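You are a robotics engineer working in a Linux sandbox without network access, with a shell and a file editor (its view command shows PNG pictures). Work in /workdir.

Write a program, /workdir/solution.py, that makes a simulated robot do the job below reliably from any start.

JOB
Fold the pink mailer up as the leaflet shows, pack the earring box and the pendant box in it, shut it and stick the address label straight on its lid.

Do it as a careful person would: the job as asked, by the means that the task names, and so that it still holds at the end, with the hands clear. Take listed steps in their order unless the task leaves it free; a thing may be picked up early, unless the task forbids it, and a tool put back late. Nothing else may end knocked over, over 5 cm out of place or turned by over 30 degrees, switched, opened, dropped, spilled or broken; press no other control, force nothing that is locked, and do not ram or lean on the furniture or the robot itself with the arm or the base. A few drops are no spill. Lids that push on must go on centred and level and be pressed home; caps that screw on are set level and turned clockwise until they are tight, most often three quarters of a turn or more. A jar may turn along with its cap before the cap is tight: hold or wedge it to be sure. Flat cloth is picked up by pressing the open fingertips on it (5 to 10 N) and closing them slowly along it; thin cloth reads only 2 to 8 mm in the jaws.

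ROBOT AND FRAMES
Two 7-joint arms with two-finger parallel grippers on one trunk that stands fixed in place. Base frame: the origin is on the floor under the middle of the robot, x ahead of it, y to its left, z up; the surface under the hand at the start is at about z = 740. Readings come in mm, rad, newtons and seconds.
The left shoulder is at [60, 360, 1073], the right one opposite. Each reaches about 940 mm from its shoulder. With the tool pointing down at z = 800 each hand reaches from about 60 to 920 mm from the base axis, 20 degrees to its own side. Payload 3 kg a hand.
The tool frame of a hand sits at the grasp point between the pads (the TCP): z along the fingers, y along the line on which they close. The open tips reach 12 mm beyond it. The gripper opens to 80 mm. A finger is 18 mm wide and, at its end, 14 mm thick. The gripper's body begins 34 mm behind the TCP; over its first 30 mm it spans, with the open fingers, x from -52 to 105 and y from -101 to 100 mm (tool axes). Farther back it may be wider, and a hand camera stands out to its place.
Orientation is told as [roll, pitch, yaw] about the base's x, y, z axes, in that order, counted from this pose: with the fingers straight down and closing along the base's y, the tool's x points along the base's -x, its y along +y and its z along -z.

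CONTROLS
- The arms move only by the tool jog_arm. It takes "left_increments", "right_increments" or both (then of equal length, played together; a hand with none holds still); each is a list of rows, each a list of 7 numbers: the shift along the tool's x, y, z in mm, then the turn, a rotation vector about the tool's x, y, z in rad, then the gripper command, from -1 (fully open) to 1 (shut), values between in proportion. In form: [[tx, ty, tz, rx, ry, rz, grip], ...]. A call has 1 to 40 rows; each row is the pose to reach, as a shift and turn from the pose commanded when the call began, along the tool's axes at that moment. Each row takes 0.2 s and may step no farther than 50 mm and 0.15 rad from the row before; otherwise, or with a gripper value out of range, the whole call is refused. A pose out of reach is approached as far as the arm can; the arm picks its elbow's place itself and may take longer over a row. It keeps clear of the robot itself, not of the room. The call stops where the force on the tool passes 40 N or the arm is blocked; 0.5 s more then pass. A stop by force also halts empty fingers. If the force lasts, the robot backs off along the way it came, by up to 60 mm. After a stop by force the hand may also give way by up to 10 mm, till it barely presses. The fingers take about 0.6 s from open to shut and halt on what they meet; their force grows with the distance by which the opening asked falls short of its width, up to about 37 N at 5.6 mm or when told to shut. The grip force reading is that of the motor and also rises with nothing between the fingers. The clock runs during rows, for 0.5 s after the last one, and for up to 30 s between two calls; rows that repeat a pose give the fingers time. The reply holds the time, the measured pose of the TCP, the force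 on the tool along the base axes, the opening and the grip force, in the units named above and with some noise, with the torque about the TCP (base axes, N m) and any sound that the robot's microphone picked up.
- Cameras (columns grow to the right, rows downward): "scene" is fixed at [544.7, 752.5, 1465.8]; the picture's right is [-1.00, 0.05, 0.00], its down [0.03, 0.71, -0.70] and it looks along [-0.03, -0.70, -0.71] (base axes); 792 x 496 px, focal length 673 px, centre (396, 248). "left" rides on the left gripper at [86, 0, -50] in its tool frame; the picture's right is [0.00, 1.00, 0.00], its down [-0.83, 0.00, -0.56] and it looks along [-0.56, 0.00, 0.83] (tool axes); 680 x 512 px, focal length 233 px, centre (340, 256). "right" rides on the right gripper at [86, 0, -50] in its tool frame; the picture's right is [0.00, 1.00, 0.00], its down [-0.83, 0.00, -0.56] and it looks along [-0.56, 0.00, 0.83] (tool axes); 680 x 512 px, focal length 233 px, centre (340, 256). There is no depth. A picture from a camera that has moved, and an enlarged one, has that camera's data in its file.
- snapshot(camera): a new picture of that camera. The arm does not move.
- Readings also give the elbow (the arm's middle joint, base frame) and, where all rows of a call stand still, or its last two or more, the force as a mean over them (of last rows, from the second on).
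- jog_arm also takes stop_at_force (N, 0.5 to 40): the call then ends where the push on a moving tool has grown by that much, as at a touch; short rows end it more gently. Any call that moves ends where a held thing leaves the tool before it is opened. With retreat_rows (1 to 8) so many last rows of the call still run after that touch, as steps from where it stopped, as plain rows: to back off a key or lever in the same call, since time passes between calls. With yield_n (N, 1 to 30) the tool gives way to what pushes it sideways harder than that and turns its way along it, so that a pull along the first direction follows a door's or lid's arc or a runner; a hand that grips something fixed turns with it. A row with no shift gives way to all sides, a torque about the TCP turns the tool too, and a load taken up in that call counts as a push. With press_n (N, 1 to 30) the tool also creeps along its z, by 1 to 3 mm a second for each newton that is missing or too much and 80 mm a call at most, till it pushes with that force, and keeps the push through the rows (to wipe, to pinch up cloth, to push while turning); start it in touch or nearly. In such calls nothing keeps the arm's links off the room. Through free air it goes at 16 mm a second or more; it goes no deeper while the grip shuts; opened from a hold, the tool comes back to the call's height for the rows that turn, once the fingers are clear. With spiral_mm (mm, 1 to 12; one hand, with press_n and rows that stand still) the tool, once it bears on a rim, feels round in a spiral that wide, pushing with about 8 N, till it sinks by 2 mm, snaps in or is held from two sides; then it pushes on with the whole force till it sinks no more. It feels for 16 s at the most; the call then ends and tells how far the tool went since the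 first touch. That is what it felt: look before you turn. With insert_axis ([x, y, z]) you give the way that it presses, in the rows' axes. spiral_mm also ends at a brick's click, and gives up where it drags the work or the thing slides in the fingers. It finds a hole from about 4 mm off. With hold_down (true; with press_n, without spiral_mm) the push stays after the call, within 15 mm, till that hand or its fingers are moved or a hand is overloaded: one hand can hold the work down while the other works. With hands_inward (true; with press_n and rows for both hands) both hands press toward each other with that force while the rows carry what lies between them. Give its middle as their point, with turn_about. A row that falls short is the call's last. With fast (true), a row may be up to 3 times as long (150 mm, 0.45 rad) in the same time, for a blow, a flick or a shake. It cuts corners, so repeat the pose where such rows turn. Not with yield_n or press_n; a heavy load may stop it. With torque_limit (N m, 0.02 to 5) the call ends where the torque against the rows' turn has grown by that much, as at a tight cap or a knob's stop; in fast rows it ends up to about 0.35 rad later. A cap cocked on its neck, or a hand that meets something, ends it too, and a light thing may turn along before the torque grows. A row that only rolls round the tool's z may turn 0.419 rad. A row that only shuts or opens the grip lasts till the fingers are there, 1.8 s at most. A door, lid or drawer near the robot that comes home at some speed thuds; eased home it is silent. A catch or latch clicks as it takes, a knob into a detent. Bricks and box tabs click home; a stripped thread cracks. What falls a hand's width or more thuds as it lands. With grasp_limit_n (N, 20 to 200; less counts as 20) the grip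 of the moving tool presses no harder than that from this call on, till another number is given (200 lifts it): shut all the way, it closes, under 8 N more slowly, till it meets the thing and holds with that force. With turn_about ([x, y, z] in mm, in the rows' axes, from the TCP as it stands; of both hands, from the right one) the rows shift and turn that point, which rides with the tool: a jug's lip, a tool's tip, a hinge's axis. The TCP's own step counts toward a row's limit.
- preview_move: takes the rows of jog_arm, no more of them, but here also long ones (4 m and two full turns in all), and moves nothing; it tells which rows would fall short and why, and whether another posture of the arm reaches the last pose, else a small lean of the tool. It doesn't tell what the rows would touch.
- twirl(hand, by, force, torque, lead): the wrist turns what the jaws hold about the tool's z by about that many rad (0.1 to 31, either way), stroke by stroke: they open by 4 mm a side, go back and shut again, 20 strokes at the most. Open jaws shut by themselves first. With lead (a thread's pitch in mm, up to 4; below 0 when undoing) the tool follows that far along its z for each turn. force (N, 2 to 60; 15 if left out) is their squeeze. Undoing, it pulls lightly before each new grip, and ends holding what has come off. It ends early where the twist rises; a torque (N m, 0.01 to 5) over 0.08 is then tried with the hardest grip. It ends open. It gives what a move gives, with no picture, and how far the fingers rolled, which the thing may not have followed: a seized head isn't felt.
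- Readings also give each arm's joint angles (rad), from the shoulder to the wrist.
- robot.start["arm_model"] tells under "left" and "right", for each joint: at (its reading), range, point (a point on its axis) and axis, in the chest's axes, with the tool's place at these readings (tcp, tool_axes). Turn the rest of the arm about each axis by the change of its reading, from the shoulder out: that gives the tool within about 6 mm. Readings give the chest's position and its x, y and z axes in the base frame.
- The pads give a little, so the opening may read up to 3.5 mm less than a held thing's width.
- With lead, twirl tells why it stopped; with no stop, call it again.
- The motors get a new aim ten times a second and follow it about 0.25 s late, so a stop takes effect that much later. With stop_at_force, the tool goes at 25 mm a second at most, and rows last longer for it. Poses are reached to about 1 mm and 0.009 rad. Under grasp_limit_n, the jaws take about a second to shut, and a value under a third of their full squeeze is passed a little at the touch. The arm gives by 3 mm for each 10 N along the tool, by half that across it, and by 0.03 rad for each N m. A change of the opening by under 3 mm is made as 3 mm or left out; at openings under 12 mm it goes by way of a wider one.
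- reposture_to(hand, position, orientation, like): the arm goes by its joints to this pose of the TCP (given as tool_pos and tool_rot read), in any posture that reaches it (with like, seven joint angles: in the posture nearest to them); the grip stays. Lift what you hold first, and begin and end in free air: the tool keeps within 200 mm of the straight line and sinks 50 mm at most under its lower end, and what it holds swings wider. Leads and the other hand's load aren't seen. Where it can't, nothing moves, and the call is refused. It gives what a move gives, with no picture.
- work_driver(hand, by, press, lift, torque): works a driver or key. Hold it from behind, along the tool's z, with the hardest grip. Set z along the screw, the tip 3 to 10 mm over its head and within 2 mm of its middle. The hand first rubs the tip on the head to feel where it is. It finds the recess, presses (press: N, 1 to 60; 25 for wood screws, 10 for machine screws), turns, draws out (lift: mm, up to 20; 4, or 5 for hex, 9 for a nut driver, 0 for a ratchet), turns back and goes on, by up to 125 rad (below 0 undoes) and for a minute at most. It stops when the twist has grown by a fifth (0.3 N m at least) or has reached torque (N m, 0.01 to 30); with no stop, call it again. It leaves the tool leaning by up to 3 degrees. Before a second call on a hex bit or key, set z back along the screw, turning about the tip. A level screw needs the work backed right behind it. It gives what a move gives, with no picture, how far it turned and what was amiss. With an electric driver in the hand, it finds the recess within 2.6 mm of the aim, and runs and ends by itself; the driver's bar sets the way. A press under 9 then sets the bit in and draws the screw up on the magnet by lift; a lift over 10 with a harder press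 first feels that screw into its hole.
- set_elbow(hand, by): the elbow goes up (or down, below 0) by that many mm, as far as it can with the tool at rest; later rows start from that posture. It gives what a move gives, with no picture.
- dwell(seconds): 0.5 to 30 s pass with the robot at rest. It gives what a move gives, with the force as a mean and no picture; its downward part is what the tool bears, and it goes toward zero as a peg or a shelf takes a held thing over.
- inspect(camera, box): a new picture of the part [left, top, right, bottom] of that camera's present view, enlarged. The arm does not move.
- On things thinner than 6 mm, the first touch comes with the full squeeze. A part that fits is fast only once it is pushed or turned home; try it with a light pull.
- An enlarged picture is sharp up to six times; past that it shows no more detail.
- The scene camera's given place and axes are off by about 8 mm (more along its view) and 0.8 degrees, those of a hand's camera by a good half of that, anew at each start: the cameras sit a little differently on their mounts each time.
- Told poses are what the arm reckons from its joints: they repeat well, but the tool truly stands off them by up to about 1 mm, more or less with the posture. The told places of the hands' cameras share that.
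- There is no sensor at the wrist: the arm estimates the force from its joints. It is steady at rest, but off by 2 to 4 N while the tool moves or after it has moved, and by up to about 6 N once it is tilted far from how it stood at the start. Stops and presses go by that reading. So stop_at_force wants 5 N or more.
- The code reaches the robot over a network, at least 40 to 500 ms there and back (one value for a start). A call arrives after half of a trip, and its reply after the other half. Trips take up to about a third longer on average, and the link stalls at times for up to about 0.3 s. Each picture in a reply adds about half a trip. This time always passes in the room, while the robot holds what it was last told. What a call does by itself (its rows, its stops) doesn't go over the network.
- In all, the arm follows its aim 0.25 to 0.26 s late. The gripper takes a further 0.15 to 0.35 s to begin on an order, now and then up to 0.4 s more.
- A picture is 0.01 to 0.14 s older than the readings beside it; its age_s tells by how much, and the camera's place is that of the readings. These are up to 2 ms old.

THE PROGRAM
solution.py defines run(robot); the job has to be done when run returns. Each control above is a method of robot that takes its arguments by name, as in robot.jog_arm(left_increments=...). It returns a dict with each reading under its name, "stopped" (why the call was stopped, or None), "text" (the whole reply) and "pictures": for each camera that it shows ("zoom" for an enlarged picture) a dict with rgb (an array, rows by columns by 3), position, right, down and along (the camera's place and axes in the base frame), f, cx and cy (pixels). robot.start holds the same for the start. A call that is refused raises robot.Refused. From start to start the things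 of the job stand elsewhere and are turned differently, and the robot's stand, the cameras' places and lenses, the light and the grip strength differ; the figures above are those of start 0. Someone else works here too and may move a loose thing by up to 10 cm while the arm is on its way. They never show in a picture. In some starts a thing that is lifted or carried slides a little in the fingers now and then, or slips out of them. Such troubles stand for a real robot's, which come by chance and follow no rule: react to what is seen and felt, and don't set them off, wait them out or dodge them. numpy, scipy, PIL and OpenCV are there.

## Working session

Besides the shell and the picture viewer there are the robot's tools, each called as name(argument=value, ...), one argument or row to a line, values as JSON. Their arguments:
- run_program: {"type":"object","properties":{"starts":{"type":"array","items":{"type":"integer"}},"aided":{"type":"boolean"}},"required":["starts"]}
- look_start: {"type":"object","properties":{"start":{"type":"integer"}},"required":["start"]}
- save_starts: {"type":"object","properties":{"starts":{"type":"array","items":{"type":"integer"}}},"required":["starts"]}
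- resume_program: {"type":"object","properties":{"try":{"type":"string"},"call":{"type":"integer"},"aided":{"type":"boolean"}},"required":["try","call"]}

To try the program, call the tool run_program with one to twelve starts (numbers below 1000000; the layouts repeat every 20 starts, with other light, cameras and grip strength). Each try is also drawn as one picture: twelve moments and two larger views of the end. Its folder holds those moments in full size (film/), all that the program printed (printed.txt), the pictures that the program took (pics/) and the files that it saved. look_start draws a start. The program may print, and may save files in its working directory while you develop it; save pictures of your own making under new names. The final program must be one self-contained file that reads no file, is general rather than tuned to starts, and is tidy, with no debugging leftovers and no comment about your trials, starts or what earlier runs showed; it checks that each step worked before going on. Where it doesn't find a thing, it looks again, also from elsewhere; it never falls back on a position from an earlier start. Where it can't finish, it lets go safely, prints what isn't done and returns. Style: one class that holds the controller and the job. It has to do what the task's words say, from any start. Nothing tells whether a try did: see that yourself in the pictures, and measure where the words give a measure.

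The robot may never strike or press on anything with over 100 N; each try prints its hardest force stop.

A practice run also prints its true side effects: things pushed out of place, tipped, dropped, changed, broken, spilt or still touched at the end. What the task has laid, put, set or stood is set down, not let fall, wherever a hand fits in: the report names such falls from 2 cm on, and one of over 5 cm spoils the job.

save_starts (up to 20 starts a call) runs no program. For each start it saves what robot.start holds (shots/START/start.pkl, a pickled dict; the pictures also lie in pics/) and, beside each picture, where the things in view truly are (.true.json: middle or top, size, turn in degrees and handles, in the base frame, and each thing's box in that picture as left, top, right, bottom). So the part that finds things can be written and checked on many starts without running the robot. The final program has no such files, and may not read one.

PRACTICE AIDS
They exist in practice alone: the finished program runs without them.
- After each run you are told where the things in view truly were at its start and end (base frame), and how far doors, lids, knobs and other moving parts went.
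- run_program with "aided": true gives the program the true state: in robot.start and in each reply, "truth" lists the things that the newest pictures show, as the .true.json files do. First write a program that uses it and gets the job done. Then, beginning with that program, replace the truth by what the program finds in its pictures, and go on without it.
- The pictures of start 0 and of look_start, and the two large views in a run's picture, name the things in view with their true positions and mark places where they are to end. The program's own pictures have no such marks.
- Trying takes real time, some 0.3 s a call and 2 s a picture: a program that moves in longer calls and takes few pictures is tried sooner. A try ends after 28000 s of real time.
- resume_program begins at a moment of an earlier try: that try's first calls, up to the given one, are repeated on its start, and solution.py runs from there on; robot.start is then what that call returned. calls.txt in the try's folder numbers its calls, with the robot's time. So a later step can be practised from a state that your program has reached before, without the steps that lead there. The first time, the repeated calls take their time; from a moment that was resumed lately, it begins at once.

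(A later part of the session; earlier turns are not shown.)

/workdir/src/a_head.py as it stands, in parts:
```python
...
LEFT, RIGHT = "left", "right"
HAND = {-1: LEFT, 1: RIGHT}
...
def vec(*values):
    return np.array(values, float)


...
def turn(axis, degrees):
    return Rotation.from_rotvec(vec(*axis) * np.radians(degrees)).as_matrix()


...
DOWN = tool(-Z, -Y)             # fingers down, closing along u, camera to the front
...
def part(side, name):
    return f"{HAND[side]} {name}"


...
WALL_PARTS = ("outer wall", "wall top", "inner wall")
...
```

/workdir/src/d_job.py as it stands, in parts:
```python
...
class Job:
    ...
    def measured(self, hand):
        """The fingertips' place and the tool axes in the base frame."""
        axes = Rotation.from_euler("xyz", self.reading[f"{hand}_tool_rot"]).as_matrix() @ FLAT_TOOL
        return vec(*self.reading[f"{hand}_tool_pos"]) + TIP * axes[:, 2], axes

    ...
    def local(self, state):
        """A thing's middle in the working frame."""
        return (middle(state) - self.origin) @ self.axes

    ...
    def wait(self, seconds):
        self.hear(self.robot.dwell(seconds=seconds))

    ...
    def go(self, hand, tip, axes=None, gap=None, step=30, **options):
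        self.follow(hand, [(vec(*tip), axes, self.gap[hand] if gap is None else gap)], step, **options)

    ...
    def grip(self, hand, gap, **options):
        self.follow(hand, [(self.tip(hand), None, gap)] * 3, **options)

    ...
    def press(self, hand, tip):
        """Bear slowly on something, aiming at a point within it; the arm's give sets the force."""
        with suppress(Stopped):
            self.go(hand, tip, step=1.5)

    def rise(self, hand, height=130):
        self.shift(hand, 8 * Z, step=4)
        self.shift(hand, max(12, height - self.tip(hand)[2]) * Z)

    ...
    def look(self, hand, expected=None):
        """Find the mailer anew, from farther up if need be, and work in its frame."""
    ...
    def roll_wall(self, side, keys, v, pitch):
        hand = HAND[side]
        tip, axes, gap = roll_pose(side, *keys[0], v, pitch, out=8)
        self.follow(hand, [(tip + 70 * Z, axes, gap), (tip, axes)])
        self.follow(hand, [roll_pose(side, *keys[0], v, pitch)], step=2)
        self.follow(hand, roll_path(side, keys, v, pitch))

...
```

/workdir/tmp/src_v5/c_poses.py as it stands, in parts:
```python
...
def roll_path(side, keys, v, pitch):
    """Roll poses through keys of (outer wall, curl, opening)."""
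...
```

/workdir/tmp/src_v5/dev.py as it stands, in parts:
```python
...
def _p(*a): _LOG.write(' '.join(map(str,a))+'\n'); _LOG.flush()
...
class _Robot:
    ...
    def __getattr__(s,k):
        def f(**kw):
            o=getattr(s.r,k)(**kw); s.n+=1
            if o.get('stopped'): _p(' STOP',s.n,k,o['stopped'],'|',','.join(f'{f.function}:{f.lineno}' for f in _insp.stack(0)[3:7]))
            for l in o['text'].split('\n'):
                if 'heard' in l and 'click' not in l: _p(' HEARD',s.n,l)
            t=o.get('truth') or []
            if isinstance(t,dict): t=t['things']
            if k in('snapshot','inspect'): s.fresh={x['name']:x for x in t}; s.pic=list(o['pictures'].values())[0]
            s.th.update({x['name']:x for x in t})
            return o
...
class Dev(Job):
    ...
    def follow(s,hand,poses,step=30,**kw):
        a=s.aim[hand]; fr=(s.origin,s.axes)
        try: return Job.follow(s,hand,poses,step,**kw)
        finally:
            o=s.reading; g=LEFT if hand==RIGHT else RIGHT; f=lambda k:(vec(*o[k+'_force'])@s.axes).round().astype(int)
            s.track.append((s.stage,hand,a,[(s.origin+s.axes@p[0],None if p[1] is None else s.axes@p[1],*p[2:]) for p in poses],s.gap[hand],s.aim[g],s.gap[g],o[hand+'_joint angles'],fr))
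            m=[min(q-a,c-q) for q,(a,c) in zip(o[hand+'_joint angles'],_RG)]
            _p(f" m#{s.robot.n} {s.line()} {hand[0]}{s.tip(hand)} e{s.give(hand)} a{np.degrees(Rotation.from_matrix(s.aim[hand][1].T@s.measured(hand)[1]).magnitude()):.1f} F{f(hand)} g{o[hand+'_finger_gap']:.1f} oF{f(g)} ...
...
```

```bash
cd /workdir && cut -c1-200 runs/091_start1009/log.txt; echo; sed -n '/=== 11/,/=== 12/p' runs/090_start1009/log.txt | cut -c1-200 | tail -16; ls runs/091_start1009/pics
```

```text
 L#263 exp:1511 r sh0.85 (460.2,83.5,-105.4)±0.3 err[ 2.2  1.5 -0.4] tilt0 lbe=86±3/90 rwt*=23±5/23 riw*=1±6/2
PROBE start o/t/i ? 23 2 ears ? ? fw/bw 88 90 ('tilt', 0, 'off', array([ 2. , -1.8,  2. ]), np.float64(0.4)) ff 28.0
 m#265 roll_wall:1041,exp:1513 r[250.7  -5.   17.7] e[-0.8  0.1  0.3] a0.1 F[ 1 -1 -1] g49.6 oF[0 1 6] q4:0.39 
 m#266 roll_wall:1042,exp:1513 r[242.7  -5.   17.7] e[ 0.5 -0.2  0.6] a0.2 F[7 0 1] g49.1 oF[-2 -1  3] q4:0.41 
 m#267 roll_wall:1043,exp:1513 r[86.  -5.  89.6] e[-1.  -0.   0.7] a0.1 F[2 0 1] g69.0 oF[-3 -4 11] q7:0.60 
PROBE (90, 65, 70) o/t/i 84 59 13 ears 89 89 fw/bw ? ? ('tilt', 0, 'off', array([ 2. , -1.8,  2. ]), np.float64(0.4)) ff 0.1
 m#269 exp:1515 r[79.8 -5.  68.7] e[-0.5 -0.1  0.9] a0.2 F[ 0 -1  2] g69.0 oF[1 2 3] q7:0.56 
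PROBE (90, 90, 70) o/t/i 84 79 13 ears 89 89 fw/bw ? ? ('tilt', 0, 'off', array([ 2. , -1.8,  2. ]), np.float64(0.4)) ff 0.0
 m#271 exp:1515 r[75.5 -5.  56.3] e[-1.1 -0.1  1.2] a0.1 F[1 0 2] g59.8 oF[-1 -4  8] q7:0.54 
PROBE (90, 110, 60) o/t/i 84 93 13 ears 89 89 fw/bw ? ? ('tilt', 0, 'off', array([ 2. , -1.8,  2. ]), np.float64(0.4)) ff 0.3
 m#273 exp:1515 r[72.8 -5.  44.9] e[-0.9  0.2  1.3] a0.2 F[-1 -2  2] g45.4 oF[ 1 -3  7] q7:0.51 
PROBE (90, 130, 45) o/t/i 85 81 43 ears 89 89 fw/bw 88 ? ('tilt', 0, 'off', array([ 3. , -1.5,  2. ]), np.float64(0.4)) ff 1.0
 m#275 exp:1515 r[73.5 -5.  36. ] e[-0.8  0.5  1. ] a0.3 F[-1 -1  2] g29.9 oF[2 4 1] q7:0.50 
PROBE (90, 150, 30) o/t/i 90 98 43 ears 90 90 fw/bw 88 ? ('tilt', 0, 'off', array([ 2. , -1.8,  2. ]), np.float64(0.4)) ff 1.0
 m#277 exp:1515 r[76.2 -5.  31.4] e[-0.4  0.7  3.2] a0.3 F[ 2 -2  9] g19.5 oF[-3  2  1] q7:0.50 
PROBE (90, 165, 20) o/t/i 90 99 60 ears 90 90 fw/bw 88 ? ('tilt', 0, 'off', array([ 1.1, -2. ,  1. ]), np.float64(0.4)) ff 7.7
 m#279 exp:1518 r[76. -5. 28.] e[-0.5  0.9  6.3] a0.5 F[ 6 -2 15] g19.8 oF[-5 -3  5] q7:0.50 
PROBE a o/t/i 90 99 60 ears 90 90 fw/bw 88 ? ('tilt', 0, 'off', array([ 1.1, -2. ,  1. ]), np.float64(0.4)) ff 8.5
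 m#281 exp:1519 r[78.7 -5.  27. ] e[-2.   1.1  5.8] a0.3 F[-1  0 10] g18.2 oF[-5 -2  4] q7:0.47 
PROBE b o/t/i 89 98 64 ears 89 89 fw/bw 88 ? ('tilt', 0, 'off', array([ 1.1, -2. ,  1. ]), np.float64(0.4)) ff 16.3
 m#283 exp:1520 r[79. -5. 24.] e[-2.3  1.1  8. ] a1.2 F[ 2  0 17] g19.2 oF[-4  1  3] q7:0.49 
PROBE c o/t/i 89 96 65 ears 89 90 fw/bw 88 ? ('tilt', 0, 'off', array([ 1.1, -2. ,  1. ]), np.float64(0.4)) ff 19.4
 m#285 press:778,exp:1521 r[79. -5. 15.] e[-2.9  1.1 16.4] a1.1 F[ 6 -3 38] g19.4 oF[-5 -1  2] q7:0.50 
PROBE d o/t/i 90 94 67 ears 90 90 fw/bw 88 ? ('tilt', 0, 'off', array([ 1.1, -2. ,  1. ]), np.float64(0.4)) ff 20.6
 STOP 287 jog_arm stopped in row 2 (right hand): the force on the tool passed its limit at 40 N (the readings are from after the stop); the commanded pose is now the measured one | follow:1463,grip:76
 STOP 288 jog_arm stopped in row 2 (right hand): the force on the tool passed its limit at 47 N (the readings are from after the stop); the commanded pose is now the measured one | follow:1463,grip:76
 STOP 289 jog_arm stopped in row 1 (right hand): the force on the tool passed its limit at 47 N (the readings are from after the stop); the commanded pose is now the measured one | follow:1463,grip:76
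 m#289 exp:1522 r[78.2 -2.6 30.3] e[0. 0. 0.] a0.0 F[ 1  0 -1] g9.4 oF[-1  0  0] q7:0.51 stopped in row 1 (right hand): the force on the tool passed its limit at 47 N (the readings are from after the 
Traceback (most recent call last):
  File "solution.py", line 1491, in run
    try: exp(j) if 'exp' in globals() else j.run()
         ~~~^^^
  File "solution.py", line 1522, in exp
    self.grip(hand, 0); self.wait(1); pr(self,'e')
    ~~~~~~~~~^^^^^^^^^
  File "solution.py", line 767, in grip
    self.follow(hand, [(self.tip(hand), None, gap)] * 3, **options)
    ~~~~~~~~~~~^^^^^^^^^^^^^^^^^^^^^^^^^^^^^^^^^^^^^^^^^^^^^^^^^^^^
  File "solution.py", line 1463, in follow
    try: return Job.follow(s,hand,poses,step,**kw)
                ~~~~~~~~~~^^^^^^^^^^^^^^^^^^^^^^^^
  File "solution.py", line 719, in follow
    self.play(hand, targets[1:], **options)
    ~~~~~~~~~^^^^^^^^^^^^^^^^^^^^^^^^^^^^^^
  File "solution.py", line 741, in play
    raise Stopped(f"the {hand} hand was {stopped}")
<run_path>.Stopped: the right hand was stopped in row 1 (right hand): the force on the tool passed its limit at 47 N (the readings are from after the stop); the commanded pose is now the measured one

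mounts {'left': array([ 1.2, -4.3,  2.2,  0.8,  0.1, -0.3]), 'right': array([ 1.1,  0.3,  1.3,  0.6, -0.2, -0.4])} t=560

 L#275 curl_wall:1034,lock_right_wall:1170 r sh0.86 (459.3,83.3,-105.3)±0.3 err[ 2.3  2.3 -0.3] tilt0 lbe=86±3/90 rwt*=21±5/24 riw*=3±5/2
 m#276 roll_wall:1041,lock_right_wall:1171 r[250.7  -5.   17.7] e[-0.1  0.5  0.6] a0.2 F[ 1  0 -1] g50.2 oF[ 0 -1  6] q4:0.39 
 m#277 roll_wall:1042,lock_right_wall:1171 r[242.7  -5.   17.7] e[1.5 0.1 1.1] a0.3 F[ 6 -1  2] g49.8 oF[-1 -1  6] q4:0.40 
 STOP 279 jog_arm stopped in row 9 (right hand): the held thing left the tool; the commanded pose is now the measured one | follow:1463,roll_wall:1043,lock_right_wall:1171,attempt:629
 m#280 roll_wall:1043,lock_right_wall:1171 r[76.2 -5.  31.4] e[0.4 0.1 1.4] a0.2 F[1 0 2] g20.8 oF[-1 -1  0] q7:0.50 
 m#281 squeeze_wall:1067,lock_right_wall:1175 r[76. -5. 28.] e[-0.2  0.2  3. ] a0.3 F[ 2 -1  8] g21.1 oF[-3 -1  0] q7:0.50 
 m#282 squeeze_wall:1068,lock_right_wall:1175 r[78.7 -5.  27. ] e[-0.2  0.1  3.3] a0.2 F[1 0 9] g16.3 oF[-4 -1  0] q7:0.47 
 m#283 squeeze_wall:1070,lock_right_wall:1175 r[79. -5. 24.] e[-1.3  0.2  5.5] a0.4 F[ 2 -1 13] g17.0 oF[-5 -2  0] q7:0.50 
 m#284 press:778,squeeze_wall:1071,lock_right_wall:1175 r[79. -5. 15.] e[-2.   0.5  9.1] a0.5 F[ 4 -1 21] g17.9 oF[-6 -3  0] q7:0.49 
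 m#285 squeeze_wall:1072,lock_right_wall:1175 r[79. -5. 15.] e[1.  1.  7.3] a0.3 F[11 -1 20] g9.4 oF[-8  0 -1] q7:0.49 
 m#287 squeeze_wall:1074,lock_right_wall:1175 r[79. -5. 15.] e[-1.   0.6  3.1] a0.4 F[1 0 8] g26.4 oF[ 0  1 -1] q7:0.47  heard: click, click
 m#288 press:778,squeeze_wall:1075,lock_right_wall:1175 r[79. -5. 10.] e[-1.7  0.7  7.9] a0.5 F[ 3 -1 18] g26.4 oF[-1  2  1] q7:0.47 
 m#289 squeeze_wall:1077,lock_right_wall:1175 r[79. -5. 18.] e[-0.  -0.1  0.1] a0.2 F[-1  0  1] g26.4 oF[-1 -1  0] q7:0.48 
 m#290 squeeze_wall:1077,lock_right_wall:1175 r[ 79.  -5. 150.] e[ 0.2 -0.3  0.2] a0.2 F[0 0 0] g26.4 oF[-1 -1 -1] q7:0.72 
PRINT The mailer is folded, packed, shut and labelled.
mounts {'left': array([ 1.2, -4.3,  2.2,  0.8,  0.1, -0.3]), 'right': array([ 1.1,  0.3,  1.3,  0.6, -0.2, -0.4])} t=569
319_right.json
319_right.png
320_right.json
320_right.png
325_right.json
325_right.png
327_right.json
327_right.png
329_right.json
329_right.png
331_right.json
331_right.png
333_right.json
333_right.png
335_right.json
335_right.png
337_right.json
337_right.png
339_right.json
339_right.png
341_right.json
341_right.png
343_right.json
343_right.png
```

```bash
cd /workdir && cat >> src/dev.py <<'E'

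def mark(s,key):
    s.states[key]=(s.robot.n,pickle.dumps({k:v for k,v in s.__dict__.items() if k not in('robot','reading','states','track','seen','stage')}).hex()); pickle.dump(s.states,open('states.pkl','wb'))
def pr(s,tag='',side=1,cam=None):
    T={}
    for c in cam or (HAND[side],):
        s.robot.snapshot(camera=c); T.update(s.robot.fresh)
    t=T.get('pink mailer'); g=lambda k:('%.0f'%T['pink mailer '+k]['now'] if 'pink mailer '+k in T else '?'); h=HAND[side]
    _p('PROBE',tag,'o/t/i',*[g(part(side,k)) for k in WALL_PARTS],t and ('tilt',t['tilt'],'off',s.local(dict(zip('xyz',t['centre']))).round(1).tolist(),float(round(t['yaw']-s.mailer['yaw'],1))),'ff',s.reading[h+'_finger_force'])
E
cat > /tmp/x.py <<'E'
def exp(self):
    self.robot.n=274
    for h in self.aim: self.aim[h]=self.measured(h)
    self.gap={LEFT:0,RIGHT:0}
    self.look(RIGHT,{"right wall top": 22, "right inner wall": 5})
    keys=[(0, 28, 50), (20, 35, 60), (45, 45, 70), (70, 55, 70), (90, 65, 70), (90, 90, 70),(90, 110, 60), (90, 130, 45), (90, 150, 30), (90, 165, 20)]
    self.roll_wall(1,keys[:-1],-5,0); pr(self,'150'); mark(self,110)
    self.follow(RIGHT,roll_path(1,keys[-2:],-5,0)); pr(self,'165'); mark(self,111)
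    side,v,hand=1,-5,RIGHT
    self.go(hand, (side * 72, v, 32), DOWN, gap=28, step=2); pr(self,'open')
    self.go(hand, (side * 72, v, 21), DOWN, step=2); pr(self,'down')
    for g in (22,18,14,10,0):
        self.go(hand, (side * (84.5-max(g,9.4)/2), v, 21), DOWN, gap=g, step=1); self.grip(hand,g); pr(self,g)
    for lean in (4,8,12):
        self.go(hand, (side * 78, v, 21), turn(Y,side*lean)@DOWN, step=1); pr(self,f'lean{lean}')
E
./mk2 x 90_1009 11
```

```text
resume 090_start1009 call 261
```

resume_program(
  try="089_start1009",
  call=274,
  aided=true,
)

```text
start 1009: the program ran to its end; ended at 569 s after 35 calls; force stops 0; side effects: order box right side is still touched; order box right inner is still touched; order box left side is still touched; order box left inner is still touched; picture: runs/092_start1009/film.png
truly, at the start (base frame, mm): pink mailer middle [504.0, 39.0, 741.0], turned -77.0 degrees; earring box middle [487.0, 335.0, 760.0], turned -87.0 degrees; pink mailer inside top [508.0, 40.0, 743.0], turned -77.0 degrees; pendant box middle [597.0, 341.0, 760.0], turned -87.0 degrees; address label middle [493.0, -330.0, 815.0], turned -68.0 degrees; label feeder middle [532.0, -314.0, 777.0], turned -68.0 degrees; pink mailer right inner wall middle [545.0, -138.0, 741.0], turned to 0.0 degrees (shut 90.0, open 0.0); pink mailer right wall top middle [537.0, -105.0, 741.0], turned to 0.0 degrees (shut 90.0, open 0.0); pink mailer right outer wall middle [529.0, -72.0, 741.0], turned to -0.0 degrees (shut 90.0, open 0.0); pink mailer right back ear middle [608.0, -44.0, 741.0], turned to 0.0 degrees (shut 90.0, open 0.0); pink mailer right front ear middle [446.0, -81.0, 741.0], turned to -0.0 degrees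 (shut 90.0, open 0.0); order board middle [547.0, 338.0, 745.0], turned -87.0 degrees; pink mailer right lid wing middle [689.0, -15.0, 741.0], turned to 0.0 degrees (shut 90.0, open 0.0); pink mailer left inner wall middle [463.0, 215.0, 741.0], turned to 0.0 degrees (shut 90.0, open 0.0); pink mailer back wall middle [586.0, 58.0, 741.0], turned to -0.0 degrees (shut 90.0, open 0.0); pink mailer left wall top middle [471.0, 183.0, 741.0], turned to 0.0 degrees (shut 90.0, open 0.0)
truly, at the end (base frame, mm): pink mailer middle [458.0, 84.0, 742.0], turned -105.0 degrees; earring box middle [487.0, 335.0, 760.0], turned -87.0 degrees; pendant box middle [597.0, 341.0, 760.0], turned -87.0 degrees; address label middle [493.0, -330.0, 815.0], turned -68.0 degrees; pink mailer right outer wall middle [437.0, 4.0, 772.0], turned to 90.4 degrees (shut 90.0, open 0.0); pink mailer right inner wall middle [438.0, 10.0, 776.0], turned to 119.4 degrees (shut 90.0, open 0.0); pink mailer left front ear middle [448.0, 169.0, 773.0], turned to 89.8 degrees (shut 90.0, open 0.0); pink mailer right front ear middle [407.0, 15.0, 772.0], turned to 89.9 degrees (shut 90.0, open 0.0); pink mailer right wall top middle [438.0, 7.0, 804.0], turned to 60.2 degrees (shut 90.0, open 0.0); pink mailer right back ear middle [467.0, -1.0, 771.0], turned to 89.9 degrees (shut 90.0, open 0.0); pink mailer left wall top middle [478.0, 160.0, 804.0], turned to 91.0 degrees (shut 90.0, open 0.0); pink mailer left inner wall middle [478.0, 158.0, 774.0], turned to 89.5 degrees (shut 90.0, open 0.0); pink mailer left outer wall middle [479.0, 164.0, 774.0], turned to 90.3 degrees (shut 90.0, open 0.0); pink mailer left back ear middle [508.0, 154.0, 772.0], turned to 89.8 degrees (shut 90.0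, open 0.0); pink mailer front wall middle [405.0, 98.0, 772.0], turned to 87.6 degrees (shut 90.0, open 0.0); pink mailer back wall middle [510.0, 70.0, 773.0], turned to 89.6 degrees (shut 90.0, open 0.0)
truly, parts that move: pink mailer right inner wall turns from 90 (shut) to 0 (open) degrees: 0 at the start, 0 to 119.4 on the way, 119.4 at the end; pink mailer right wall top turns from 90 (shut) to 0 (open) degrees: 0 at the start, 0 to 99.5 on the way, 60.2 at the end; pink mailer right outer wall turns from 90 (shut) to 0 (open) degrees: -0 at the start, -0 to 90.4 on the way, 90.4 at the end; pink mailer right back ear turns from 90 (shut) to 0 (open) degrees: 0 at the start, 0 to 90 on the way, 89.9 at the end; pink mailer right front ear turns from 90 (shut) to 0 (open) degrees: -0 at the start, -0 to 90 on the way, 89.9 at the end; pink mailer right lid wing turns from 90 (shut) to 0 (open) degrees: 0 at the start, 0 to 0.6 on the way, 0.6 at the end; pink mailer left inner wall turns from 90 (shut) to 0 (open) degrees: 0 at the start, 0 to 89.7 on the way, 89.5 at the end; pink mailer back wall turns from 90 (shut) to 0 (open) degrees: -0 at the start, -0 to 89.6 on the way, 89.6 at the end
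```

```bash
cd /workdir && cut -c1-170 runs/092_start1009/log.txt; tail -3 runs/092_start1009/calls.txt
```

```text
 L#276 exp:1515 r sh0.86 (460.1,83.4,-105.3)±0.3 err[ 2.1  1.4 -0.3] tilt0 rwt*=23±5/23 riw*=1±5/2
 m#277 roll_wall:1041,exp:1517 r[250.7  -5.   17.7] e[-0.8  0.1  0.3] a0.2 F[ 1 -1  0] g49.6 oF[ 0 -3  9] q4:0.39 
 m#278 roll_wall:1042,exp:1517 r[242.7  -5.   17.7] e[ 0.9 -0.2  0.8] a0.2 F[6 0 1] g49.1 oF[-4 -5 10] q4:0.41 
 m#280 roll_wall:1043,exp:1517 r[73.5 -5.  36. ] e[-1.3  0.2  2.1] a0.3 F[1 0 5] g30.1 oF[1 0 2] q7:0.50 
PROBE 150 o/t/i 90 100 41 ('tilt', 0, 'off', [2.0, -1.7, 2.0], 0.3) ff 0.7
 m#282 exp:1518 r[76.2 -5.  31.4] e[-0.1  0.5  1.8] a0.3 F[ 5 -2  7] g19.5 oF[-2 -3  8] q7:0.50 
PROBE 165 o/t/i 90 94 67 ('tilt', 0, 'off', [1.0, -2.0, 1.0], 0.3) ff 32.6
 m#284 exp:1520 r[72. -5. 32.] e[-0.3  0.   0.3] a0.1 F[3 0 0] g28.6 oF[0 2 3] q7:0.49 
PROBE open o/t/i 90 92 56 ('tilt', 0, 'off', [1.0, -2.0, 2.0], 0.3) ff 2.4
 m#286 exp:1521 r[72. -5. 21.] e[-0.2  0.1  1.5] a0.1 F[2 0 4] g28.5 oF[-3  1  3] q7:0.48 
PROBE down o/t/i 90 99 56 ('tilt', 0, 'off', [1.0, -2.0, 2.0], 0.3) ff 1.6
 m#288 exp:1523 r[73.5 -5.  21. ] e[ 0.2 -0.1  0.8] a0.1 F[4 1 0] g23.0 oF[-5 -5  8] q7:0.48 
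 m#289 exp:1523 r[73.5 -5.  21. ] e[ 0.3 -0.1  0.8] a0.1 F[4 1 0] g23.0 oF[-6 -4 10] q7:0.48 
PROBE 22 o/t/i 90 91 71 ('tilt', 0, 'off', [1.0, -2.0, 1.0], 0.3) ff 3.7
 m#291 exp:1523 r[75.5 -5.  21. ] e[-0.4  0.   0.9] a0.3 F[2 0 0] g19.8 oF[-5 -2  7] q7:0.48 
 m#292 exp:1523 r[75.5 -5.  21. ] e[-0.2  0.2  0.9] a0.3 F[ 4 -1  4] g19.8 oF[-3  0  3] q7:0.49 
PROBE 18 o/t/i 90 82 84 ('tilt', 0, 'off', [1.0, -2.0, 1.0], 0.3) ff 9.2
 m#294 exp:1523 r[77.5 -5.  21. ] e[0.8 0.2 0.9] a0.2 F[5 0 2] g14.7 oF[-6  2  1] q7:0.48 
 m#295 exp:1523 r[77.5 -5.  21. ] e[0.6 0.4 0.9] a0.3 F[4 0 1] g15.0 oF[-5 -2  5] q7:0.48 
PROBE 14 o/t/i 90 72 100 ('tilt', 0, 'off', [1.0, -2.0, 1.0], 0.3) ff 4.0
 m#297 exp:1523 r[79.5 -5.  21. ] e[0.7 0.3 0.8] a0.4 F[ 4  0 -1] g10.6 oF[-4 -1  4] q7:0.48 
 STOP 298 jog_arm stopped in row 2 (right hand): the held thing left the tool; the commanded pose is now the measured one | follow:1463,grip:767,exp:1523,run:1491
 m#299 exp:1523 r[79.5 -5.  21. ] e[0.6 0.2 0.7] a0.5 F[2 1 0] g9.1 oF[-2  0  1] q7:0.49 
PROBE 10 o/t/i 90 72 108 ('tilt', 0, 'off', [0.0, -2.2, 2.0], 0.3) ff 36.2
 m#301 exp:1523 r[79.8 -5.  21. ] e[0.2 0.2 0.7] a0.4 F[3 1 2] g9.1 oF[-2  0  1] q7:0.49 
 m#302 exp:1523 r[79.8 -5.  21. ] e[0.2 0.1 0.7] a0.4 F[4 0 4] g9.1 oF[-1  1  0] q7:0.48 
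PROBE 0 o/t/i 90 72 108 ('tilt', 0, 'off', [0.0, -2.2, 2.0], 0.3) ff 36.3
 m#304 exp:1525 r[78. -5. 21.] e[ 1.4 -0.1  0.9] a1.3 F[6 0 5] g9.4 oF[-2  1  2] q7:0.47 
PROBE lean4 o/t/i 90 69 111 ('tilt', 0, 'off', [0.0, -2.2, 2.0], 0.3) ff 36.0
 m#306 exp:1525 r[78. -5. 21.] e[ 0.7 -0.2  1.3] a1.3 F[ 2 -1  5] g10.4 oF[-2  2  3] q7:0.46 
PROBE lean8 o/t/i 90 63 117 ('tilt', 0, 'off', [0.0, -2.2, 2.0], 0.3) ff 35.7
 m#308 exp:1525 r[78. -5. 21.] e[ 0.2 -0.2  1.5] a1.7 F[ 1 -1  6] g11.5 oF[-2  1  4] q7:0.43 
PROBE lean12 o/t/i 90 60 119 ('tilt', 0, 'off', [0.0, -2.2, 2.0], 0.3) ff 36.0
mounts {'left': array([ 1.2, -4.3,  2.2,  0.8,  0.1, -0.3]), 'right': array([ 1.1,  0.3,  1.3,  0.6, -0.2, -0.4])} t=568
307 567.6 s snapshot
308 568.4 s jog_arm
309 568.5 s snapshot
```

```bash
cd /workdir && cat > /tmp/x.py <<'E'
def exp(self):
    side,v,hand=1,-5,RIGHT
    self.go(hand, (side * 72, v, 22), DOWN, gap=28, step=2); pr(self,'down')
    self.follow(hand,[(vec(side*(85-g/2),v,22),DOWN,g) for g in (25,22,19,16,13,10)]); self.grip(hand,0); pr(self,'shut')
    self.press(hand,(side*80,v,14)); pr(self,'pressed')
    self.grip(hand,26); pr(self,'opened')
    self.press(hand,(side*80,v,10)); pr(self,'pressed')
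E
./mk2 x 92_1009 110; sed -n '/^28[0-3] /p' runs/092_start1009/calls.txt
```

```text
resume 092_start1009 call 281
280 547.2 s jog_arm
281 547.2 s snapshot
282 548.7 s jog_arm
283 548.7 s snapshot
```

resume_program(
  try="092_start1009",
  call=281,
  aided=true,
)

```text
start 1009: the program ran to its end; ended at 560 s after 12 calls; force stops 0; side effects: order box left side is still touched; order box left inner is still touched; order box right roll is still touched; picture: runs/093_start1009/film.png
truly, at the start (base frame, mm): pink mailer middle [504.0, 39.0, 741.0], turned -77.0 degrees; earring box middle [487.0, 335.0, 760.0], turned -87.0 degrees; pink mailer inside top [508.0, 40.0, 743.0], turned -77.0 degrees; pendant box middle [597.0, 341.0, 760.0], turned -87.0 degrees; address label middle [493.0, -330.0, 815.0], turned -68.0 degrees; label feeder middle [532.0, -314.0, 777.0], turned -68.0 degrees; pink mailer right inner wall middle [545.0, -138.0, 741.0], turned to 0.0 degrees (shut 90.0, open 0.0); pink mailer right wall top middle [537.0, -105.0, 741.0], turned to 0.0 degrees (shut 90.0, open 0.0); pink mailer right outer wall middle [529.0, -72.0, 741.0], turned to -0.0 degrees (shut 90.0, open 0.0); pink mailer right back ear middle [608.0, -44.0, 741.0], turned to 0.0 degrees (shut 90.0, open 0.0); pink mailer right front ear middle [446.0, -81.0, 741.0], turned to -0.0 degrees (shut 90.0, open 0.0); order board middle [547.0, 338.0, 745.0], turned -87.0 degrees; pink mailer right lid wing middle [689.0, -15.0, 741.0], turned to 0.0 degrees (shut 90.0, open 0.0); pink mailer left inner wall middle [463.0, 215.0, 741.0], turned to 0.0 degrees (shut 90.0, open 0.0); pink mailer back wall middle [586.0, 58.0, 741.0],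 turned to -0.0 degrees (shut 90.0, open 0.0); pink mailer left wall top middle [471.0, 183.0, 741.0], turned to 0.0 degrees (shut 90.0, open 0.0)
truly, at the end (base frame, mm): pink mailer middle [458.0, 84.0, 742.0], turned -105.0 degrees; earring box middle [487.0, 335.0, 760.0], turned -87.0 degrees; pendant box middle [597.0, 341.0, 760.0], turned -87.0 degrees; address label middle [493.0, -330.0, 815.0], turned -68.0 degrees; pink mailer right inner wall middle [439.0, 10.0, 772.0], turned to 88.5 degrees (shut 90.0, open 0.0); pink mailer right outer wall middle [437.0, 3.0, 772.0], turned to 90.4 degrees (shut 90.0, open 0.0); pink mailer left front ear middle [449.0, 169.0, 771.0], turned to 90.0 degrees (shut 90.0, open 0.0); pink mailer right front ear middle [408.0, 14.0, 771.0], turned to 90.1 degrees (shut 90.0, open 0.0); pink mailer right wall top middle [438.0, 7.0, 802.0], turned to 91.0 degrees (shut 90.0, open 0.0); pink mailer right back ear middle [467.0, -1.0, 771.0], turned to 90.1 degrees (shut 90.0, open 0.0); pink mailer left wall top middle [478.0, 160.0, 803.0], turned to 90.9 degrees (shut 90.0, open 0.0); pink mailer left inner wall middle [477.0, 158.0, 772.0], turned to 89.6 degrees (shut 90.0, open 0.0); pink mailer left outer wall middle [479.0, 164.0, 772.0], turned to 90.4 degrees (shut 90.0, open 0.0); pink mailer front wall middle [405.0, 98.0, 772.0], turned to 89.1 degrees (shut 90.0, open 0.0); pink mailer back wall middle [510.0, 70.0, 772.0], turned to 89.6 degrees (shut 90.0, open 0.0); pink mailer right lid wing middle [487.0, -22.0, 855.0], turned to 0.6 degrees (shut 90.0, open 0.0)
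truly, parts that move: pink mailer right inner wall turns from 90 (shut) to 0 (open) degrees: 0 at the start, 0 to 100.5 on the way, 88.5 at the end; pink mailer right wall top turns from 90 (shut) to 0 (open) degrees: 0 at the start, 0 to 99.5 on the way, 91 at the end; pink mailer right outer wall turns from 90 (shut) to 0 (open) degrees: -0 at the start, -0 to 90.4 on the way, 90.4 at the end; pink mailer right back ear turns from 90 (shut) to 0 (open) degrees: 0 at the start, 0 to 90.1 on the way, 90.1 at the end; pink mailer right front ear turns from 90 (shut) to 0 (open) degrees: -0 at the start, -0 to 90.1 on the way, 90.1 at the end; pink mailer right lid wing turns from 90 (shut) to 0 (open) degrees: 0 at the start, 0 to 0.6 on the way, 0.6 at the end; pink mailer left inner wall turns from 90 (shut) to 0 (open) degrees: 0 at the start, 0 to 89.7 on the way, 89.6 at the end; pink mailer back wall turns from 90 (shut) to 0 (open) degrees: -0 at the start, -0 to 89.6 on the way, 89.6 at the end
```

```bash
cd /workdir && cut -c1-170 runs/093_start1009/log.txt
```

```text
 m#282 exp:1513 r[72. -5. 22.] e[0.2 0.7 1.6] a0.2 F[3 0 5] g27.7 oF[-4 -2  6] q7:0.48 
PROBE down o/t/i 90 99 55 ('tilt', 0, 'off', [1.0, -2.0, 2.0], 0.3) ff 2.6
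 STOP 284 jog_arm stopped in row 6 (right hand): the held thing left the tool; the commanded pose is now the measured one | follow:1463,exp:1514,run:1491,<module>:75
 m#285 exp:1514 r[80. -5. 22.] e[0.3 0.  0.7] a0.5 F[ 3 -1  2] g9.4 oF[-1  1  1] q7:0.49 
 m#286 exp:1514 r[80. -5. 22.] e[0.3 0.  0.7] a0.4 F[ 4 -2  5] g9.4 oF[-2  1  1] q7:0.49 
PROBE shut o/t/i 90 80 100 ('tilt', 0, 'off', [0.0, -2.2, 2.0], 0.3) ff 32.4
 m#288 press:778,exp:1515 r[80. -5. 14.] e[-0.1  0.2  8.6] a0.3 F[ 8 -4 23] g9.4 oF[-3 -1  0] q7:0.49 
PROBE pressed o/t/i 90 80 100 ('tilt', 0, 'off', [0.0, -2.2, 2.0], 0.3) ff 32.9
 m#290 exp:1516 r[80. -5. 14.] e[-1.5  0.6  3.9] a0.4 F[ 2  0 11] g26.4 oF[-3  0  0] q7:0.47 
PROBE opened o/t/i 90 91 88 ('tilt', 0, 'off', [0.0, -2.2, 2.0], 0.3) ff 0.0
 m#292 press:778,exp:1517 r[80. -5. 10.] e[-2.3  0.8  7.7] a0.5 F[ 5 -2 20] g26.4 oF[-3  0  0] q7:0.46 
PROBE pressed o/t/i 90 91 88 ('tilt', 0, 'off', [0.0, -2.2, 2.0], 0.3) ff 0.0
mounts {'left': array([ 1.2, -4.3,  2.2,  0.8,  0.1, -0.3]), 'right': array([ 1.1,  0.3,  1.3,  0.6, -0.2, -0.4])} t=560
```

```bash
cd /workdir && sed -i "s/if 'heard' in l and 'click' not in l: _p(' HEARD',s.n,l)/if 'heard' in l: _p(' HEARD',s.n,k,l)/" src/dev.py && cat >> /tmp/x.py <<'E'
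    self.rise(hand,100); self.wait(3); pr(self,'free')
E
./mk2 x 92_1009 110
```

```text
resume 092_start1009 call 281
```

resume_program(
  try="092_start1009",
  call=281,
  aided=true,
)

```text
start 1009: the program ran to its end; ended at 565 s after 16 calls; force stops 0; side effects: order box left side is still touched; order box left inner is still touched; picture: runs/094_start1009/film.png
truly, at the start (base frame, mm): pink mailer middle [504.0, 39.0, 741.0], turned -77.0 degrees; earring box middle [487.0, 335.0, 760.0], turned -87.0 degrees; pink mailer inside top [508.0, 40.0, 743.0], turned -77.0 degrees; pendant box middle [597.0, 341.0, 760.0], turned -87.0 degrees; address label middle [493.0, -330.0, 815.0], turned -68.0 degrees; label feeder middle [532.0, -314.0, 777.0], turned -68.0 degrees; pink mailer right inner wall middle [545.0, -138.0, 741.0], turned to 0.0 degrees (shut 90.0, open 0.0); pink mailer right wall top middle [537.0, -105.0, 741.0], turned to 0.0 degrees (shut 90.0, open 0.0); pink mailer right outer wall middle [529.0, -72.0, 741.0], turned to -0.0 degrees (shut 90.0, open 0.0); pink mailer right back ear middle [608.0, -44.0, 741.0], turned to 0.0 degrees (shut 90.0, open 0.0); pink mailer right front ear middle [446.0, -81.0, 741.0], turned to -0.0 degrees (shut 90.0, open 0.0); order board middle [547.0, 338.0, 745.0], turned -87.0 degrees; pink mailer right lid wing middle [689.0, -15.0, 741.0], turned to 0.0 degrees (shut 90.0, open 0.0); pink mailer left inner wall middle [463.0, 215.0, 741.0], turned to 0.0 degrees (shut 90.0, open 0.0); pink mailer back wall middle [586.0, 58.0, 741.0], turned to -0.0 degrees (shut 90.0, open 0.0); pink mailer left wall top middle [471.0, 183.0, 741.0], turned to 0.0 degrees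 (shut 90.0, open 0.0)
truly, at the end (base frame, mm): pink mailer middle [458.0, 83.0, 742.0], turned -105.0 degrees; earring box middle [487.0, 335.0, 760.0], turned -87.0 degrees; pink mailer inside top [462.0, 82.0, 743.0], turned -105.0 degrees; pendant box middle [597.0, 341.0, 760.0], turned -87.0 degrees; address label middle [493.0, -330.0, 815.0], turned -68.0 degrees; pink mailer left front ear middle [449.0, 168.0, 771.0], turned to 89.8 degrees (shut 90.0, open 0.0); pink mailer left wall top middle [478.0, 160.0, 802.0], turned to 90.9 degrees (shut 90.0, open 0.0); pink mailer left inner wall middle [477.0, 157.0, 772.0], turned to 89.6 degrees (shut 90.0, open 0.0); pink mailer left outer wall middle [479.0, 164.0, 772.0], turned to 90.3 degrees (shut 90.0, open 0.0); pink mailer right wall top middle [437.0, 6.0, 802.0], turned to 91.0 degrees (shut 90.0, open 0.0); pink mailer right lid wing middle [487.0, -22.0, 855.0], turned to 0.6 degrees (shut 90.0, open 0.0); pink mailer right inner wall middle [438.0, 9.0, 772.0], turned to 88.3 degrees (shut 90.0, open 0.0); pink mailer right outer wall middle [437.0, 2.0, 772.0], turned to 89.5 degrees (shut 90.0, open 0.0); pink mailer front wall middle [405.0, 97.0, 772.0], turned to 89.2 degrees (shut 90.0, open 0.0); pink mailer right front ear middle [408.0, 13.0, 771.0], turned to 89.5 degrees (shut 90.0, open 0.0); pink mailer right back ear middle [467.0, -2.0, 771.0], turned to 89.5 degrees (shut 90.0, open 0.0)
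truly, parts that move: pink mailer right inner wall turns from 90 (shut) to 0 (open) degrees: 0 at the start, 0 to 100.5 on the way, 88.3 at the end; pink mailer right wall top turns from 90 (shut) to 0 (open) degrees: 0 at the start, 0 to 99.5 on the way, 91 at the end; pink mailer right outer wall turns from 90 (shut) to 0 (open) degrees: -0 at the start, -0 to 90.4 on the way, 89.5 at the end; pink mailer right back ear turns from 90 (shut) to 0 (open) degrees: 0 at the start, 0 to 89.5 on the way, 89.5 at the end; pink mailer right front ear turns from 90 (shut) to 0 (open) degrees: -0 at the start, -0 to 90 on the way, 89.5 at the end; pink mailer right lid wing turns from 90 (shut) to 0 (open) degrees: 0 at the start, 0 to 0.6 on the way, 0.6 at the end; pink mailer left inner wall turns from 90 (shut) to 0 (open) degrees: 0 at the start, 0 to 89.7 on the way, 89.6 at the end; pink mailer back wall turns from 90 (shut) to 0 (open) degrees: -0 at the start, -0 to 89.6 on the way, 89.6 at the end
```

```bash
cd /workdir && cut -c1-170 runs/094_start1009/log.txt
```

```text
 m#282 exp:1513 r[72. -5. 22.] e[0.2 0.6 1.5] a0.2 F[3 0 5] g27.7 oF[-4 -2  6] q7:0.48 
PROBE down o/t/i 90 99 55 ('tilt', 0, 'off', [1.0, -2.0, 2.0], 0.3) ff 2.6
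 STOP 284 jog_arm stopped in row 6 (right hand): the held thing left the tool; the commanded pose is now the measured one | follow:1463,exp:1514,run:1491,<module>:75
 HEARD 284 jog_arm heard: click, click
 m#285 exp:1514 r[80. -5. 22.] e[0.4 0.1 0.9] a0.5 F[ 5 -3  6] g9.4 oF[-1  2  2] q7:0.49 
 m#286 exp:1514 r[80. -5. 22.] e[0.3 0.2 0.9] a0.5 F[ 2 -1  1] g9.4 oF[-4 -2  7] q7:0.49 
PROBE shut o/t/i 90 80 100 ('tilt', 0, 'off', [0.0, -2.2, 2.0], 0.3) ff 32.7
 m#288 press:778,exp:1515 r[80. -5. 14.] e[0.  0.2 8.8] a0.5 F[ 8 -4 23] g9.4 oF[-3  3  0] q7:0.49 
PROBE pressed o/t/i 90 80 100 ('tilt', 0, 'off', [0.0, -2.2, 2.0], 0.3) ff 32.6
 m#290 exp:1516 r[80. -5. 14.] e[-1.4  0.6  3.9] a0.4 F[ 2 -1 11] g26.4 oF[-2 -2  1] q7:0.47 
PROBE opened o/t/i 90 91 88 ('tilt', 0, 'off', [0.0, -2.2, 2.0], 0.3) ff 0.1
 m#292 press:778,exp:1517 r[80. -5. 10.] e[-2.1  0.9  7.8] a0.4 F[ 2 -2 19] g26.4 oF[-2 -3  1] q7:0.47 
PROBE pressed o/t/i 90 91 88 ('tilt', 0, 'off', [0.0, -2.2, 2.0], 0.3) ff 0.1
 m#294 exp:1518 r[80. -5. 18.] e[-0.3 -0.4  0. ] a0.3 F[1 0 0] g26.4 oF[-1 -1  0] q7:0.47 
 m#295 exp:1518 r[ 80.  -5. 100.] e[-0.4 -0.7  0.4] a0.2 F[-1 -1 -1] g26.4 oF[-1  1 -1] q7:0.61 
PROBE free o/t/i 90 91 88 ('tilt', 0, 'off', [1.0, -2.0, 2.0], 0.3) ff 0.0
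mounts {'left': array([ 1.2, -4.3,  2.2,  0.8,  0.1, -0.3]), 'right': array([ 1.1,  0.3,  1.3,  0.6, -0.2, -0.4])} t=565
```

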